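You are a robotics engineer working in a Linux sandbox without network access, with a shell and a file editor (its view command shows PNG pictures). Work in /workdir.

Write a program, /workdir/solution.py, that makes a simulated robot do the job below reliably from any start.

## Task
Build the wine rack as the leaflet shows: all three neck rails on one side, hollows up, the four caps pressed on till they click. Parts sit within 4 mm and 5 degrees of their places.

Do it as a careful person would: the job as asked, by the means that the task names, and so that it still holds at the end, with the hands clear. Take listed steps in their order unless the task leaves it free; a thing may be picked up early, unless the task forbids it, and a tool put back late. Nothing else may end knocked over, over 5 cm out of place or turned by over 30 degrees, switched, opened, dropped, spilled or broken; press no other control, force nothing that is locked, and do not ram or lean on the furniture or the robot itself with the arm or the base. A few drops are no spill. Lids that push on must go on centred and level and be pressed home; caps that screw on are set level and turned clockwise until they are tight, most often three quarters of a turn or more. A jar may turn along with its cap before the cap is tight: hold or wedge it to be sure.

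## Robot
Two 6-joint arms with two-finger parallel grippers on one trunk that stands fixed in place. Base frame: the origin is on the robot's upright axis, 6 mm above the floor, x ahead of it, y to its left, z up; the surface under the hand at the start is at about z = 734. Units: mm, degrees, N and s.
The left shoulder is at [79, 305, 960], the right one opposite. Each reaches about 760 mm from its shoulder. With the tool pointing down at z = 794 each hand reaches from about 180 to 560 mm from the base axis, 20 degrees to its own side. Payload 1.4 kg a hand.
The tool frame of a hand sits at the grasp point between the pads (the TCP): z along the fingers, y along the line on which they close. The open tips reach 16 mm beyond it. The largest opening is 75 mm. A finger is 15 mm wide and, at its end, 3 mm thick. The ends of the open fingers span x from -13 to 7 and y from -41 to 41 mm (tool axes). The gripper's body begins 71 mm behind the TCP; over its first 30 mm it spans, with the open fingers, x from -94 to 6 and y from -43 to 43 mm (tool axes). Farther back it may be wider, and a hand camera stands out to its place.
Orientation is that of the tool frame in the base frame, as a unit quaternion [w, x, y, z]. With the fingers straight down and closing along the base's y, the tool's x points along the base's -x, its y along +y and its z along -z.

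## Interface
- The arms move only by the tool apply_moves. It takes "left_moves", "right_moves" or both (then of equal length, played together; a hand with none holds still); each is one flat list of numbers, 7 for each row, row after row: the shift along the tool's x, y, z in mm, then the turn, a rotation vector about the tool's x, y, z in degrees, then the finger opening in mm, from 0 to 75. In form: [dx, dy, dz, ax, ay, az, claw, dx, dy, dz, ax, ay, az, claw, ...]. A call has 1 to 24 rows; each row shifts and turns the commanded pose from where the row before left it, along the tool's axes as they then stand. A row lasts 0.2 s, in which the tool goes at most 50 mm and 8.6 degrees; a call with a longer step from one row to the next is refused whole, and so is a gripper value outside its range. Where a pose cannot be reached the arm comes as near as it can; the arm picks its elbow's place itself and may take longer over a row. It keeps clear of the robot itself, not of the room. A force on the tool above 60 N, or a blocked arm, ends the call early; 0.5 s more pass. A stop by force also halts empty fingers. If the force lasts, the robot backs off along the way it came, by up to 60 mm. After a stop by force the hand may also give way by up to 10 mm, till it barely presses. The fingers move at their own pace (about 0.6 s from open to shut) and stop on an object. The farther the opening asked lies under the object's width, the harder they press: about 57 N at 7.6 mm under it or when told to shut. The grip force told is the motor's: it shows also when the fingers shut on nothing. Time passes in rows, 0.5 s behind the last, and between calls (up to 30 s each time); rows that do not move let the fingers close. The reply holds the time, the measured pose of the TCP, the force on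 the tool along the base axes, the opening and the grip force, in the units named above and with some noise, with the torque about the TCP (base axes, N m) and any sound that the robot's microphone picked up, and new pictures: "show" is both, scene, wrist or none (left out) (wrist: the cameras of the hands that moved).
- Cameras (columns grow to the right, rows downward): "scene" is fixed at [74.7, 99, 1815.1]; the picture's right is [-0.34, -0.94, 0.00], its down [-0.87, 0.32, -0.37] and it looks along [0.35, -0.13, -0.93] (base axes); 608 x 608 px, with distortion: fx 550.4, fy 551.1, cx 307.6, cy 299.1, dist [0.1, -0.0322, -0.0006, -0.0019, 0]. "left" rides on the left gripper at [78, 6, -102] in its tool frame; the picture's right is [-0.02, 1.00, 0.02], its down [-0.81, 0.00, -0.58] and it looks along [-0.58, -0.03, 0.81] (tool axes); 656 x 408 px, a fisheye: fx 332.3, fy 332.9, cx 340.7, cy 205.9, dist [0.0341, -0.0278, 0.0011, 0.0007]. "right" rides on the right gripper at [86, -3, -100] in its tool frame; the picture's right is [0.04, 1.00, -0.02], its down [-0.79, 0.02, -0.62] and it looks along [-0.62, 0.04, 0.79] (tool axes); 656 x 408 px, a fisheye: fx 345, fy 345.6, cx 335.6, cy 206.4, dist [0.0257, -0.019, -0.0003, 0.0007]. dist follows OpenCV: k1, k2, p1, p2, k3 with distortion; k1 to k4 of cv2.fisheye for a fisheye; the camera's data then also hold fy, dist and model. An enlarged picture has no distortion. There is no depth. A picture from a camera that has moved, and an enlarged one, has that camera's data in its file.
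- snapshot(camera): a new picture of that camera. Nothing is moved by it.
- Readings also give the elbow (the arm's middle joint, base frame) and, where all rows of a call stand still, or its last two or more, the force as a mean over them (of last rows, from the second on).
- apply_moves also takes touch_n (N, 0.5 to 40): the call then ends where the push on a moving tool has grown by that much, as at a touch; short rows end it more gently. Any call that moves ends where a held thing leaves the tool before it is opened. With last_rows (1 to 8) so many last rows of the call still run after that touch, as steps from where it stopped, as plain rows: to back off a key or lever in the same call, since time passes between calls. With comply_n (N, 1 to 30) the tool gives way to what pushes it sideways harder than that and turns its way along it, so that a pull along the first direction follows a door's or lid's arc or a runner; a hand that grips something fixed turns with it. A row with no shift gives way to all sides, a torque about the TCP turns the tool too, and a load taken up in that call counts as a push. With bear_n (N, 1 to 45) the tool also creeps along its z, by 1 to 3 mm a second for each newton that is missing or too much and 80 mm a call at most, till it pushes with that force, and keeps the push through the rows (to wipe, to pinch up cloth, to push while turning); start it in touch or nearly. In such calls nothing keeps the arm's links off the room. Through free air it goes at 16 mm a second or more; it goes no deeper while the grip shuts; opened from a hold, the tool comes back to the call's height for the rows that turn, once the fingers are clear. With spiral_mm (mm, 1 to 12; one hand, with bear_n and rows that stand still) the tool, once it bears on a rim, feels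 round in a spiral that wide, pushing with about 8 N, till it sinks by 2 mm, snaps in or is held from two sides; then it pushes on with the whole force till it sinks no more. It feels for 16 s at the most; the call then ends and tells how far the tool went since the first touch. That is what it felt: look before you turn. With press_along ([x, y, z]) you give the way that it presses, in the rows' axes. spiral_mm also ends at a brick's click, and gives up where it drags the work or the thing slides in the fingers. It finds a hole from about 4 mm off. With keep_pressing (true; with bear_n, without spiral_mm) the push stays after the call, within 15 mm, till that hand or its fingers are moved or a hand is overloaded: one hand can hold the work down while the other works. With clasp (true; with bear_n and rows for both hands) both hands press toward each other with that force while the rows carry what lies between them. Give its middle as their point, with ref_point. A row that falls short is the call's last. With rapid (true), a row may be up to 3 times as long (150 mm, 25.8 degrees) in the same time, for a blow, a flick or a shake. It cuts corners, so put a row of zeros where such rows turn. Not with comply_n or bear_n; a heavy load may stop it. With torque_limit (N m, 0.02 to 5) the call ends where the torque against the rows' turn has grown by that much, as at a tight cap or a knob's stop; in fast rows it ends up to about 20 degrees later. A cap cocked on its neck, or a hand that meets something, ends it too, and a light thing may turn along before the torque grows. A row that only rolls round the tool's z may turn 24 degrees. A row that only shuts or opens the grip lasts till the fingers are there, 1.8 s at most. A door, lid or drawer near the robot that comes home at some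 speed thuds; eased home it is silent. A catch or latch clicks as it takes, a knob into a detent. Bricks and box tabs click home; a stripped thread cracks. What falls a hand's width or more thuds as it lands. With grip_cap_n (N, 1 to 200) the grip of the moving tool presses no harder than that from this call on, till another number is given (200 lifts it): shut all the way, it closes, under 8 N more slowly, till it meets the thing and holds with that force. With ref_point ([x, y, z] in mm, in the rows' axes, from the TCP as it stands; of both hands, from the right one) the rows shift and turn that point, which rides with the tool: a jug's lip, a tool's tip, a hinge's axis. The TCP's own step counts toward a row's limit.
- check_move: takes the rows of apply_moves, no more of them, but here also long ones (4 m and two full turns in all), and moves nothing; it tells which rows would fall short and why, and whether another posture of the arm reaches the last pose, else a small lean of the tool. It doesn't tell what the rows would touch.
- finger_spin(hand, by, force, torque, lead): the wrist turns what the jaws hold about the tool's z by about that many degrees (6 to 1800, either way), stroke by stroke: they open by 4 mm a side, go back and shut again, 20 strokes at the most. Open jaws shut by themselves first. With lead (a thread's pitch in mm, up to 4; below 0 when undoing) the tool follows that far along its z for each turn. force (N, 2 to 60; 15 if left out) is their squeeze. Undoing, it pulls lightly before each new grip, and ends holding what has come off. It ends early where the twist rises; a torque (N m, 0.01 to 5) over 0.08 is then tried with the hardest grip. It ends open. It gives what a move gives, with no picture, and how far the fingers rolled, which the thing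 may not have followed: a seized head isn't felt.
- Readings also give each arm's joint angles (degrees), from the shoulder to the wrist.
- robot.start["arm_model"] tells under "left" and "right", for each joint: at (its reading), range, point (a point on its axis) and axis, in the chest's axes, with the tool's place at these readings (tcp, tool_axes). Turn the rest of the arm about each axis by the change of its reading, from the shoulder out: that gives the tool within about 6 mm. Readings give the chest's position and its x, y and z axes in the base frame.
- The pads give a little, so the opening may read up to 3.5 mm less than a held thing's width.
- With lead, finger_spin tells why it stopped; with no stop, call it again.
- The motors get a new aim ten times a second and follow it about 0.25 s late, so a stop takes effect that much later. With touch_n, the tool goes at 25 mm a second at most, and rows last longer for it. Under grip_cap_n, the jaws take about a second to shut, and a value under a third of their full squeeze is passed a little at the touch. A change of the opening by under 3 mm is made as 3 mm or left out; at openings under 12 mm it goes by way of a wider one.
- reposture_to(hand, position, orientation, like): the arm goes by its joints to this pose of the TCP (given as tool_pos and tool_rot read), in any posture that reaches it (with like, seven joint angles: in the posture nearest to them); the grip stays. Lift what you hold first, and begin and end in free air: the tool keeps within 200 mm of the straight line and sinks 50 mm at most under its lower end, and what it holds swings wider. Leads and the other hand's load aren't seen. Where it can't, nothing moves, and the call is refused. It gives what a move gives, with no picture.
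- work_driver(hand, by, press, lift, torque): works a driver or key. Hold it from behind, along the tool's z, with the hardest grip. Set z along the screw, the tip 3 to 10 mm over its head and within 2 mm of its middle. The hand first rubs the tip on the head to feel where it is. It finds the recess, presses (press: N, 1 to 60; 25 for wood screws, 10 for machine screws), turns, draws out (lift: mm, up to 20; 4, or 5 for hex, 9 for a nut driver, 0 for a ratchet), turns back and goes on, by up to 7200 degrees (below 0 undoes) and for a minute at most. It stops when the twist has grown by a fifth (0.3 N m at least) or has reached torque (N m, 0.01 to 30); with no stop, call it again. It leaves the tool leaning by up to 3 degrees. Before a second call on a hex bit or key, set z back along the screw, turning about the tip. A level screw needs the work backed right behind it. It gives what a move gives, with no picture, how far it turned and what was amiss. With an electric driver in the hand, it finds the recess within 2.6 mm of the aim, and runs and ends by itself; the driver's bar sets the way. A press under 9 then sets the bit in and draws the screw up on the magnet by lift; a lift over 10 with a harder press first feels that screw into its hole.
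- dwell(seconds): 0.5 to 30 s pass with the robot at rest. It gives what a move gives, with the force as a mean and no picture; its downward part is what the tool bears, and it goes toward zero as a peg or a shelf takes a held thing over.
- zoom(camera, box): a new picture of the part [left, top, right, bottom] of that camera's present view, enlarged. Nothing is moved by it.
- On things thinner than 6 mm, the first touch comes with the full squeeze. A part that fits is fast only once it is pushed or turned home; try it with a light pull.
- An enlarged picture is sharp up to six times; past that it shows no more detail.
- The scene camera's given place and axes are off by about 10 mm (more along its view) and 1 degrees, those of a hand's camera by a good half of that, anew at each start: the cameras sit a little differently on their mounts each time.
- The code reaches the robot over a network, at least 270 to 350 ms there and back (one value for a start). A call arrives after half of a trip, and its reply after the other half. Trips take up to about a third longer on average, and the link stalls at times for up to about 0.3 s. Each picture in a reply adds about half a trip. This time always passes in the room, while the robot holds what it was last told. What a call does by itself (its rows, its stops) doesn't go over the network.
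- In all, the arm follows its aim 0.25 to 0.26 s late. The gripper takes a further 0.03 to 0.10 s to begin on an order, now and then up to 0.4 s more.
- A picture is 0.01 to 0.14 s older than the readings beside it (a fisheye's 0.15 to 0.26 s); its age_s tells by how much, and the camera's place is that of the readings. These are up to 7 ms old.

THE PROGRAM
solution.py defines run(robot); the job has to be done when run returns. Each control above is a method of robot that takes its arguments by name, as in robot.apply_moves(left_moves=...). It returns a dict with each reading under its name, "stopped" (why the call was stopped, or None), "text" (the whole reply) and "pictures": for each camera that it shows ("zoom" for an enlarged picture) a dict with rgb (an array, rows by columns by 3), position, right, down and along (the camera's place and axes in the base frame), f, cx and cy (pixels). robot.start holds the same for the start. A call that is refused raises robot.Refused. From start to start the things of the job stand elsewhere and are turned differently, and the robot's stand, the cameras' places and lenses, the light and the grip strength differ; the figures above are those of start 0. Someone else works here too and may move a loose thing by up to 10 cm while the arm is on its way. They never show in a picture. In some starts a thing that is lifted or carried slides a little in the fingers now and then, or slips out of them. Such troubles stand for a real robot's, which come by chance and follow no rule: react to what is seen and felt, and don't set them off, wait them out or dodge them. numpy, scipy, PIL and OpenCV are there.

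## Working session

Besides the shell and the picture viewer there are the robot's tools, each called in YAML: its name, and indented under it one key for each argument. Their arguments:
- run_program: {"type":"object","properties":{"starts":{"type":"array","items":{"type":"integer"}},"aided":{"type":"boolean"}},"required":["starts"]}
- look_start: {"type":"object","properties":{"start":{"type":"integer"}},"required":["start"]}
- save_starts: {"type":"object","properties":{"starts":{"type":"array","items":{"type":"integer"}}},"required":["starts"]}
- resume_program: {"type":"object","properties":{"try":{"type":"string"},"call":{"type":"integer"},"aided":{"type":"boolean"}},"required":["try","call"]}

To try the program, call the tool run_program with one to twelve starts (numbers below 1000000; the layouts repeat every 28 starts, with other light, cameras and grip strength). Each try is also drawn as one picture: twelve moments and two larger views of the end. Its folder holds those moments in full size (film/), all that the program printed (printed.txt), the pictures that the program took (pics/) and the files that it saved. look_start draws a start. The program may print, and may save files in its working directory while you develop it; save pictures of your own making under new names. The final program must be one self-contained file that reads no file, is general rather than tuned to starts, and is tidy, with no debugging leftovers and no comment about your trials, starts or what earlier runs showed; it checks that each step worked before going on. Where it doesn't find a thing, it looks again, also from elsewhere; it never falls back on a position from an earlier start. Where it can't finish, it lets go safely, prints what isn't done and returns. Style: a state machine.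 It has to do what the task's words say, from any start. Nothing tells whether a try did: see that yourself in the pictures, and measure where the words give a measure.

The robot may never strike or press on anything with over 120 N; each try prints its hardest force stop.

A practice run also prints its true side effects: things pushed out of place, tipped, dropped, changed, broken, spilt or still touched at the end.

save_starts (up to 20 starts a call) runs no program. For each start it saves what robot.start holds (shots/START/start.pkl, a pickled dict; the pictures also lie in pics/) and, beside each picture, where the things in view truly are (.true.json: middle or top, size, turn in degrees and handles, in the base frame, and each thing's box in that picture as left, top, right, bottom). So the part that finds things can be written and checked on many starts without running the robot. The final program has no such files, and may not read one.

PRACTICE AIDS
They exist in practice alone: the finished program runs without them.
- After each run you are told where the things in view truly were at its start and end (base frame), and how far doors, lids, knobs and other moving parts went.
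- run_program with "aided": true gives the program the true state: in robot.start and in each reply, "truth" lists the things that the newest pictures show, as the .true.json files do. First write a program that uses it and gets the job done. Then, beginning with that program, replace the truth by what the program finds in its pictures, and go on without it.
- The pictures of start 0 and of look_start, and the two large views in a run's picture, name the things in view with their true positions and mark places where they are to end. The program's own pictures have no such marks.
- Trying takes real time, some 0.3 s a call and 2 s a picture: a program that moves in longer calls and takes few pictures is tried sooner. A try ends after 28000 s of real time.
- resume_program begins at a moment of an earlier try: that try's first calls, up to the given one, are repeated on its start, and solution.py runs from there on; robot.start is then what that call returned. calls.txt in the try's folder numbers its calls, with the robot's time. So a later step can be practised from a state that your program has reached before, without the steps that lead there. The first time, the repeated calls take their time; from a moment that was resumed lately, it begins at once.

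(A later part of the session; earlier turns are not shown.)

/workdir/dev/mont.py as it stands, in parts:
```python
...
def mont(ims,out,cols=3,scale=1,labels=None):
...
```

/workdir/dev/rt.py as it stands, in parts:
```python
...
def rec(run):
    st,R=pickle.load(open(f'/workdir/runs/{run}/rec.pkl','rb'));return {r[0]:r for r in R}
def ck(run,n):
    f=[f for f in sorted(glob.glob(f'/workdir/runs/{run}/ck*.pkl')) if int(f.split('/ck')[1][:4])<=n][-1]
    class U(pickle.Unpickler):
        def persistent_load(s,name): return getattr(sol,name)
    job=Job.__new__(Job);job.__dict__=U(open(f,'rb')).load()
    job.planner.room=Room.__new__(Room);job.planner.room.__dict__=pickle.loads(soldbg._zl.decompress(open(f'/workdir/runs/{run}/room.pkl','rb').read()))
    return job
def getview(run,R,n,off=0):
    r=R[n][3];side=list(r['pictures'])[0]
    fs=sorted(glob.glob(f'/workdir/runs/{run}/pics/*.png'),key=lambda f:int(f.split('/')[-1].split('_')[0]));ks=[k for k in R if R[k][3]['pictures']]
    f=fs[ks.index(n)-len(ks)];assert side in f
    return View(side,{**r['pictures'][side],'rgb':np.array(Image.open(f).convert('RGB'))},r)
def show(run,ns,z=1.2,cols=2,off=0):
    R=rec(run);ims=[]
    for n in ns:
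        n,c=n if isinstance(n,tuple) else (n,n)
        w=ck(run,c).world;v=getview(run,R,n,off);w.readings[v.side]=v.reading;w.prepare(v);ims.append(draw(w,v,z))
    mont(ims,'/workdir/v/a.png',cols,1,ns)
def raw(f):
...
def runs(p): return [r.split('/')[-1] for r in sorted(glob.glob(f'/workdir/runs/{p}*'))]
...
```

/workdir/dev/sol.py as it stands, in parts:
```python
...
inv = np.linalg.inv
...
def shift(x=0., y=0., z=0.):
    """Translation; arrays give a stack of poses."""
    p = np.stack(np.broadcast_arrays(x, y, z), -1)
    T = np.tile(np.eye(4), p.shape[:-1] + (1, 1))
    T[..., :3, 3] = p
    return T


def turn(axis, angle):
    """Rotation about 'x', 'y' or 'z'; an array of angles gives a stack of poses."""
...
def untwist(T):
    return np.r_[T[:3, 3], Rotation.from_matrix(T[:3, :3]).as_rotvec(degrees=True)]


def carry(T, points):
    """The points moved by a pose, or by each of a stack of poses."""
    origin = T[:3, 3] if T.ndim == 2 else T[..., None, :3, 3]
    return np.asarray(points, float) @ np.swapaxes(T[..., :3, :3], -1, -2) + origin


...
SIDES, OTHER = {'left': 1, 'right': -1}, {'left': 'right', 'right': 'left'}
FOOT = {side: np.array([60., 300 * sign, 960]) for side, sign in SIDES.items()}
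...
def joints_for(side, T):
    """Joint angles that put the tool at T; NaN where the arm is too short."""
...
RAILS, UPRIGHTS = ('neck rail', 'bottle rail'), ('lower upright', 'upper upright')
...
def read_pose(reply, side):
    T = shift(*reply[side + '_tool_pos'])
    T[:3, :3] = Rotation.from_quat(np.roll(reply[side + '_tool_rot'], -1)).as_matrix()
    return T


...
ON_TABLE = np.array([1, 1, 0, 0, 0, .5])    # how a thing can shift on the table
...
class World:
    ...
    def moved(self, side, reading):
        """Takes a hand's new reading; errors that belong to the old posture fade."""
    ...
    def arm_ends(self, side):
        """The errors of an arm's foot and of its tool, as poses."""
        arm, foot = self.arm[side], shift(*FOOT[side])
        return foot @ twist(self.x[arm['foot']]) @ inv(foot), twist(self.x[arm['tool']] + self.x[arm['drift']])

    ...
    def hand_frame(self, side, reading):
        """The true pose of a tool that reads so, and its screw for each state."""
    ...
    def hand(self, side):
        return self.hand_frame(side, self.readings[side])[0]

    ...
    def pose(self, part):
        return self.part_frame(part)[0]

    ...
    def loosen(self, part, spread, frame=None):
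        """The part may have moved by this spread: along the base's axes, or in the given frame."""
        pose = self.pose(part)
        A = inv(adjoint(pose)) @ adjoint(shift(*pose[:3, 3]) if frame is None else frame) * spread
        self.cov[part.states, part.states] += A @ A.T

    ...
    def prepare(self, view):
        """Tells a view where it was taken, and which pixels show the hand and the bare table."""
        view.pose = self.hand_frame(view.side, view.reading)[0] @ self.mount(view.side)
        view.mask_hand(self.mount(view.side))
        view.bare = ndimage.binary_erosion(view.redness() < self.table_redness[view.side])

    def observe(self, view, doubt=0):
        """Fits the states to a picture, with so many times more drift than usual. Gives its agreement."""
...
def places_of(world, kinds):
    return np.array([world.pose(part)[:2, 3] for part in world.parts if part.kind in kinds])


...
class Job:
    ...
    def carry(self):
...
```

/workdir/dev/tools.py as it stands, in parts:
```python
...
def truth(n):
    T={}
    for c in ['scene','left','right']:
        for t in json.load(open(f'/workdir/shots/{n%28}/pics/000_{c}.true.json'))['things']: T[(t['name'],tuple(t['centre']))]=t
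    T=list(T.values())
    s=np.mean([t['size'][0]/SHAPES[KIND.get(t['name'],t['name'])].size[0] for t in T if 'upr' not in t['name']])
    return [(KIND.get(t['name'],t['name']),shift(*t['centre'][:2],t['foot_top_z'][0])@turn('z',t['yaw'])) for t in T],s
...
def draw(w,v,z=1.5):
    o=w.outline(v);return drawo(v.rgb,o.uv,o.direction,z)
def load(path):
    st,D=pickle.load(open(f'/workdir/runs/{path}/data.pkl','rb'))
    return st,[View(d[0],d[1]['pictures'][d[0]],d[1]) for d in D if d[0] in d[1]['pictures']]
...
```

```bash
cd /workdir/dev; cat > t41.py <<'E'
from rt import *
np.set_printoptions(precision=1)
for run in runs('024')+runs('025'):
    T,s=truth(int(run.split('start')[1]))
    w=ck(run,37).world;wl=ck(run,9999).world
    def off(kinds):
        P=places_of(w,kinds);Q=np.array([t[:2,3] for k,t in T if k in kinds])
        return (P.mean(0)-Q.mean(0)) if len(P)==len(Q) else None
    print(run[4:],'rails',off(RAILS),'base',off(('base',)),'upr',off(UPRIGHTS),f's {s:.3f} {w.scale:.3f} {wl.scale:.3f} tab {T[0][1][2,3]:.1f} {w.table:.1f} {wl.table:.1f}')
for n in (37,225,262,9999):
    w=ck('025_start144',n).world
    for side in SIDES: print(n,side,*[f"{k}{w.x[v]}" for k,v in w.arm[side].items() if k not in('play','drift')])
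print(*[f"{k}{np.sqrt(np.diag(w.cov))[v]}" for k,v in w.arm['left'].items() if k not in('play','drift')])
E
python t41.py
```

```text
start112 rails [-3.8  1.2] base [-2.3  0. ] upr [-1.9 -0.1] s 0.939 0.940 0.938 tab 734.0 736.4 736.6
start113 rails [ 6.6 -7.5] base [ -0.7 -11.5] upr [-6.9 -7.5] s 0.973 0.974 0.973 tab 746.0 746.7 748.0
start114 rails [-1.9  2.8] base [-0.7  2.2] upr [1.1 1.3] s 0.985 0.987 0.985 tab 746.0 743.7 747.8
start115 rails [ 20. -11.] base [  5.4 -12.5] upr [-12.3  -9. ] s 0.954 0.959 0.958 tab 732.0 730.4 733.9
start117 rails [ 8.1 -4.7] base [ 4.  -5.5] upr [-0.3 -5.8] s 1.053 1.053 1.053 tab 749.0 749.6 750.5
start118 rails [2.1 3.8] base [5.6 3.2] upr [9.  4.2] s 0.923 0.924 0.923 tab 745.0 747.1 746.1
start121 rails [2.9 3.3] base [5.7 3.1] upr [9.5 4.3] s 1.023 1.019 1.020 tab 740.0 743.4 740.6
start122 rails [-1.5  5.7] base [4.6 4.8] upr [10.3  5.2] s 1.004 1.004 1.005 tab 733.0 739.2 734.0
start123 rails [18.4 -5.7] base [12.5 -8.1] upr [  6.9 -11.3] s 0.969 0.973 0.971 tab 750.0 747.4 749.6
start125 rails [-12.4  14.2] base [-5.3 12.8] upr [ 2.3 11. ] s 0.931 0.933 0.937 tab 736.0 738.6 738.6
start144 rails [-25.5   6.9] base [-19.2   7.2] upr [-12.9  10.8] s 1.012 1.006 1.014 tab 734.0 739.9 736.3
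start147 rails [-7.5  9.8] base [-2.   8.8] upr [4.8 6.8] s 1.011 1.012 1.015 tab 740.0 741.9 741.1
start148 rails [ 9.2 -4.8] base [ 6.3 -3.1] upr [ 2.9 -1.6] s 1.042 1.039 1.042 tab 738.0 745.6 740.3
start152 rails [-5.3  6.5] base [0.4 4.6] upr [4.9 5. ] s 0.965 0.971 0.967 tab 733.0 732.9 735.2
start154 rails [-13.7   5.3] base [-8.8  5.9] upr [-3.1  5.2] s 0.989 0.992 0.990 tab 742.0 742.9 745.1
start156 rails [ 7.1 -3.4] base [ 5.1 -3.1] upr [ 2.3 -2.4] s 1.004 1.003 1.004 tab 749.0 753.2 750.5
start159 rails [ 0.5 -0.3] base [-1.7 -0.4] upr [-3.7 -1.4] s 1.024 1.023 1.023 tab 743.0 744.3 745.3
start163 rails [ 27.8 -14.7] base [ 16.1 -19.5] upr [  5.  -21.7] s 1.081 1.081 1.079 tab 735.0 741.2 735.3
start166 rails [-8.3  4.9] base [-4.1  5.4] upr [-0.8  5.7] s 1.070 1.073 1.070 tab 731.0 729.8 732.8
37 left offset[1.1 0.1 0.9 3.8 0.3 2.6] sag[0.  0.1 0.8 0.2] foot[ 0.5 -0.  -0.1  0.3 -1.1 -0. ] tool[-0.1  0.4 -0.3 -0.1 -0.   0. ] mount[-1.6  1.  10.9  0.1  0.3  0.1]
37 right offset[ 0.1  0.  -0.1  2.4 -4.7  1.9] sag[ 0.  -0.   0.4 -0. ] foot[ 0.7 -4.3 -0.1 -0.4 -0.5 -0. ] tool[-0.   0.3 -0.1  0.1 -0.1  0. ] mount[ 2.8  2.8  6.9 -0.2 -0.2 -0.3]
225 left offset[1.2 0.4 0.5 4.  0.2 2.8] sag[0.  0.  0.6 0.5] foot[-1.2  0.1 -3.1  0.2 -1.1 -0. ] tool[ 0.2  0.  -0.6 -0.1 -0.1  0. ] mount[-1.7  1.2 10.7  0.2  0.4  0.1]
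225 right offset[ 0.1  0.2  0.2  1.3 -4.7  2. ] sag[0.  0.1 0.4 0.1] foot[-0.8 -6.2  3.  -0.4 -0.5  0. ] tool[ 0.1  0.2  0.4  0.1 -0.1  0. ] mount[ 2.6  2.8  6.9 -0.1 -0.1 -0.3]
262 left offset[1.3 0.3 0.4 4.  0.2 2.9] sag[ 0.1  0.1  0.6 -1. ] foot[-1.4  0.1 -2.7  0.1 -1.1 -0. ] tool[ 0.1 -0.2 -0.1 -0.1 -0.1 -0. ] mount[-1.8  1.1 10.8  0.1  0.4  0.1]
262 right offset[ 0.1  0.2  0.2  1.3 -4.7  2. ] sag[0.  0.1 0.4 0.1] foot[-0.9 -6.3  2.6 -0.4 -0.5  0. ] tool[ 0.1  0.2  0.4  0.1 -0.1  0. ] mount[ 2.6  2.8  6.9 -0.1 -0.1 -0.3]
9999 left offset[1.3 0.4 0.4 4.3 0.2 3. ] sag[ 0.1 -0.   0.4  0.7] foot[-2.1  0.7 -1.9  0.2 -1.1 -0. ] tool[ 0.3 -0.3  0.9 -0.1 -0.1  0. ] mount[-1.9  1.1 10.8  0.2  0.4  0. ]
9999 right offset[ 0.2  0.1  0.3  1.5 -4.7  2. ] sag[ 0.1 -0.   0.2  0.4] foot[-1.4 -7.3  1.9 -0.3 -0.6  0. ] tool[ 0.2  0.2  0.6  0.1 -0.   0. ] mount[ 2.6  2.8  6.9 -0.1 -0.1 -0.3]
offset[0.1 0.1 0.1 0.1 0.  0.1] sag[0.  0.  0.  0.1] foot[0.4 0.5 1.5 0.  0.  nan] tool[0.2 0.1 0.4 0.1 0.2 nan] mount[0.3 0.3 0.2 0.2 0.1 0.1]/workdir/dev/t41.py:13: RuntimeWarning: invalid value encountered in sqrt
  print(*[f"{k}{np.sqrt(np.diag(w.cov))[v]}" for k,v in w.arm['left'].items() if k not in('play','drift')])
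```

```bash
cd /workdir/dev; cat > t42.py <<'E'
from rt import *
np.set_printoptions(precision=1)
A=[];B=[]
for run in runs('024')+runs('025'):
    T,s=truth(int(run.split('start')[1]))
    w=ck(run,37).world;st=pickle.load(open(f'/workdir/runs/{run}/rec.pkl','rb'))[0]
    P=np.array([places_of(w,k).mean(0) for k in (RAILS,('base',),UPRIGHTS)]);Q=np.array([np.mean([t[:2,3] for k,t in T if k in ks],0) for ks in (RAILS,('base',),UPRIGHTS)])
    p,q=(P-P.mean(0))@[1,1j],(Q-Q.mean(0))@[1,1j];a=np.degrees(np.angle((q*p.conj()).sum()))
    G=shift(*Q.mean(0),T[0][1][2,3]+.8)@turn('z',a)@shift(*-P.mean(0),-w.table)
    o=[]
    for side in SIDES:
        r=read_pose(st,side);H=G@w.hand_frame(side,r)[0]
        f=carry(G@w.arm_ends(side)[0],FOOT[side])-FOOT[side]
        o.append(f"foot{f} tip{H[:3,3]-r[:3,3]} off{w.x[w.arm[side]['offset']]+[a,0,0,0,0,0]}");A.append(f);B.append(H[:3,3]-r[:3,3])
    print(run[9:],*o)
print(np.std(A,0),np.std(B,0),np.mean(A,0),np.mean(B,0))
E
python t42.py
```

```text
112 foot[ 4.   3.2 -1.8] tip[-0.1 -0.3  0.6] off[0.1 0.6 0.2 1.3 1.2 0.3] foot[ 1.6 -1.4 -1.4] tip[-0.6  0.9  0.6] off[-0.1  0.4 -0.4  0.2 -0.3  2.3]
113 foot[-6.6  0.1 -0.3] tip[-0.7  2.4 -0.3] off[ 0.3  0.  -0.1 -1.4  1.1  2.1] foot[8.8 0.3 0.2] tip[-0.5 -2.  -0. ] off[-0.3  0.8  0.5  1.6 -0.5  0.1]
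114 foot[ 1.9 -0.3  2.7] tip[ 0.2 -0.9 -0.4] off[ 0.4  0.7  0.9 -0.2  1.2  2.5] foot[-0.8 -0.6  3.1] tip[-1.9 -0.2  0.1] off[ 0.   0.5 -0.4 -1.1  0.7  2.8]
115 foot[-16.2  -9.2   2.1] tip[-4.9  7.2  2. ] off[-0.9  0.5 -0.4 -3.7 -3.9  3.4] foot[17.1 -6.1  2.9] tip[5.  4.9 1.4] off[0.2 0.3 0.3 2.4 0.6 3.1]
117 foot[-6.7  2.8  0.2] tip[0.1 1.9 0.2] off[ 0.5  0.2  0.1 -1.4  1.9 -1.1] foot[ 2.3 -0.1 -0.1] tip[ 0.1  2.2 -1.5] off[-0.3  0.2  0.4  0.2 -1.  -1.3]
118 foot[-1.5  1.8 -1.5] tip[-1.6 -0.4 -0.6] off[ 0.3  0.2 -0.2 -0.4  1.3  0.4] foot[-8.7 -0.  -1.4] tip[-3.8 -4.9 -0.3] off[ 0.2  0.3  0.1 -1.7  0.5  1. ]
121 foot[-3.7  0.8 -2.7] tip[-0.8  2.3 -1.4] off[-0.3  0.5 -0.3 -0.9 -0.9 -2.6] foot[-10.    0.3  -2.7] tip[-2.1 -4.8 -0.4] off[ 0.1 -0.  -0.3 -2.   0.3  2.3]
122 foot[ 1.4  2.8 -5.8] tip[ 1.3 -0.9 -0.9] off[ 0.4 -0.1  0.4  1.   2.   0.6] foot[-11.5  -1.4  -5.1] tip[-0.4  2.7  0.4] off[-0.3  0.1 -0.6 -1.4 -1.1  2.1]
123 foot[-15.4   0.9   2.6] tip[-3.3  9.6  0.4] off[ 0.3  0.8  0.  -3.4  1.1  1. ] foot[-1.9  0.5  3.9] tip[-1.4 -0.3  1.2] off[-0.3  0.5  0.  -0.7 -0.7 -2.7]
125 foot[13.1 -0.9 -2. ] tip[ 0.  -3.4  0.6] off[-0.5  0.6 -0.3  3.3 -1.4  1.5] foot[-3.8 -0.9 -1.7] tip[-1.5 -2.2  0.1] off[ 0.   0.6 -0.3 -0.3  0.1  1.1]
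144 foot[22.3 -0.2 -5.2] tip[ 1.7  7.2 -3.2] off[-0.1  0.1  0.9  3.8  0.3  2.6] foot[ 9.8 -4.4 -5.2] tip[ 6.7  9.7 -1.7] off[-1.1  0.  -0.1  2.4 -4.7  1.9]
147 foot[10.5  3.2 -1.1] tip[ 1.5  8.6 -3.1] off[ 0.   0.9  0.2  2.2  0.5 -2.2] foot[-5.2  0.7 -1.2] tip[-3.  -3.1 -1.6] off[ 0.1  0.5 -0.2 -1.1  0.5  0. ]
148 foot[-10.1   0.2  -6.8] tip[ 0.6  1.3 -1.5] off[ 0.8 -0.2 -0.9 -1.4  2.1 -0.2] foot[-1.4 -3.3 -7.1] tip[-1.7  3.6 -1.4] off[-0.9 -0.5  0.1  0.1 -3.4  1.3]
152 foot[ 3.8 -0.7  0.6] tip[-1.8  0.5  1.8] off[-0.4  0.8  1.   1.4 -1.4  1.3] foot[-5.4  2.7  1.2] tip[-5.1 -3.8  3. ] off[ 0.3  0.7 -0.7 -0.4  1.8 -2.2]
154 foot[ 9.7  0.6 -0.3] tip[ 1.4 -8.1 -1.1] off[-0.3  0.4  0.5  2.  -0.9 -1.9] foot[-1.7  0.7 -0.1] tip[-1.7 -3.2  1. ] off[ 0.5  0.5 -0.  -0.3  1.4 -2.8]
156 foot[-5.2  0.8 -3.7] tip[-1.8 -2.2 -1.5] off[ 0.2  0.2 -0.  -1.   0.8  0.2] foot[-1.   0.2 -3.5] tip[-0.   1.2 -1.4] off[-0.2 -0.   0.3 -0.  -1.1 -1.2]
159 foot[ 0.8 -2.1 -0.6] tip[-0.3  1.4 -0.2] off[-0.2  0.4 -0.3  0.  -0.6  3. ] foot[ 5.8  1.7 -0.7] tip[ 1.6 -4.  -2.5] off[ 0.4  0.7 -0.5  0.9  0.9 -1.9]
163 foot[-25.9   1.3  -5.9] tip[ -4.3 -17.1  -1.5] off[-1.1 -0.2 -1.4 -4.6 -3.7 -4.9] foot[-0.5  1.  -5.1] tip[-0.9  0.8 -0.6] off[ 0.   0.4 -0.   0.7  0.2 -0.1]
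166 foot[ 6.9 -2.   1.7] tip[1.5 5.2 0.9] off[-0.4 -0.2  0.5  1.3 -1.7  1.2] foot[-0.1 -1.5  2.4] tip[-0.6  0.1  1.2] off[-0.3  1.  -0.1  0.3 -0.9 -0.8]
[9.2 2.4 2.9] [2.3 5.  1.4] [-0.6 -0.2 -1.3] [-0.6  0.3 -0.3]
```

```bash
cd /workdir/dev; cat > t43.py <<'E'
from rt import *
np.set_printoptions(precision=1)
def go(run,c,ns):
  R=rec(run);ims=[]
  for n in ns:
    best=None
    for t in range(6):
        j=ck(run,c);w=j.world;w.random=np.random.default_rng(t);v=getview(run,R,n);w.moved(v.side,v.reading);w.prepare(v)
        p=w.parts[ck(run,ns[0]).world.parts.index(ck(run,ns[0]).errand.part)] if 0 else w.parts[IDX]
        H0=w.hand(v.side);w.loosen(p,6*ON_TABLE);A=w.observe(v,14)
        sc=sum(l*s for l,s in A.values())/sum(l for l,s in A.values())
        if best is None or sc>best[0]: best=(sc,w,v,A,H0,p)
    sc,w,v,A,H0,p=best;H=w.hand(v.side)
    print(n,round(sc,2),'q',joints_for(v.side,v.reading),'dhand',H[:3,3]-H0[:3,3],untwist(H@inv(H0))[3:],'part',w.pose(p)[:2,3],[(int(l),round(float(s),2)) for l,s in A.values() if l>100])
    ims.append(draw(w,v,1.2))
  mont(ims,'/workdir/v/a.png',2,1,ns)
IDX=6;go('025_start144',225,[228,232,237,240])
E
python t43.py
```

```text
228 0.84 q [ 14.2  68.7  45.1  32.6 -37.9 -62.7] dhand [-14.1   7.6  -2.1] [-0.2  0.3  0.5] part [628.5 566.7] [(304, 0.84), (492, 0.74), (642, 0.92)]
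232 0.46 q [ 14.5  76.9  31.6  37.3 -36.5 -61.8] dhand [-17.1   4.2  -3.8] [-0.9  0.4  0.4] part [634.8 570.9] [(185, 0.76), (378, 0.24), (502, 0.47)]
237 0.89 q [ 13.6  68.1  48.   34.4 -17.1 110.8] dhand [-13.4   7.6  -3.4] [-0.3  0.2  0.9] part [628.  566.5] [(194, 0.84), (476, 0.95), (360, 0.89), (977, 0.88)]
240 0.76 q [ 14.4  68.6  49.3  31.7 -16.  112. ] dhand [-11.6   4.7  -2.3] [-0.1  0.2  0.6] part [628.  566.4] [(404, 0.95), (355, 0.9), (983, 0.63)]
```

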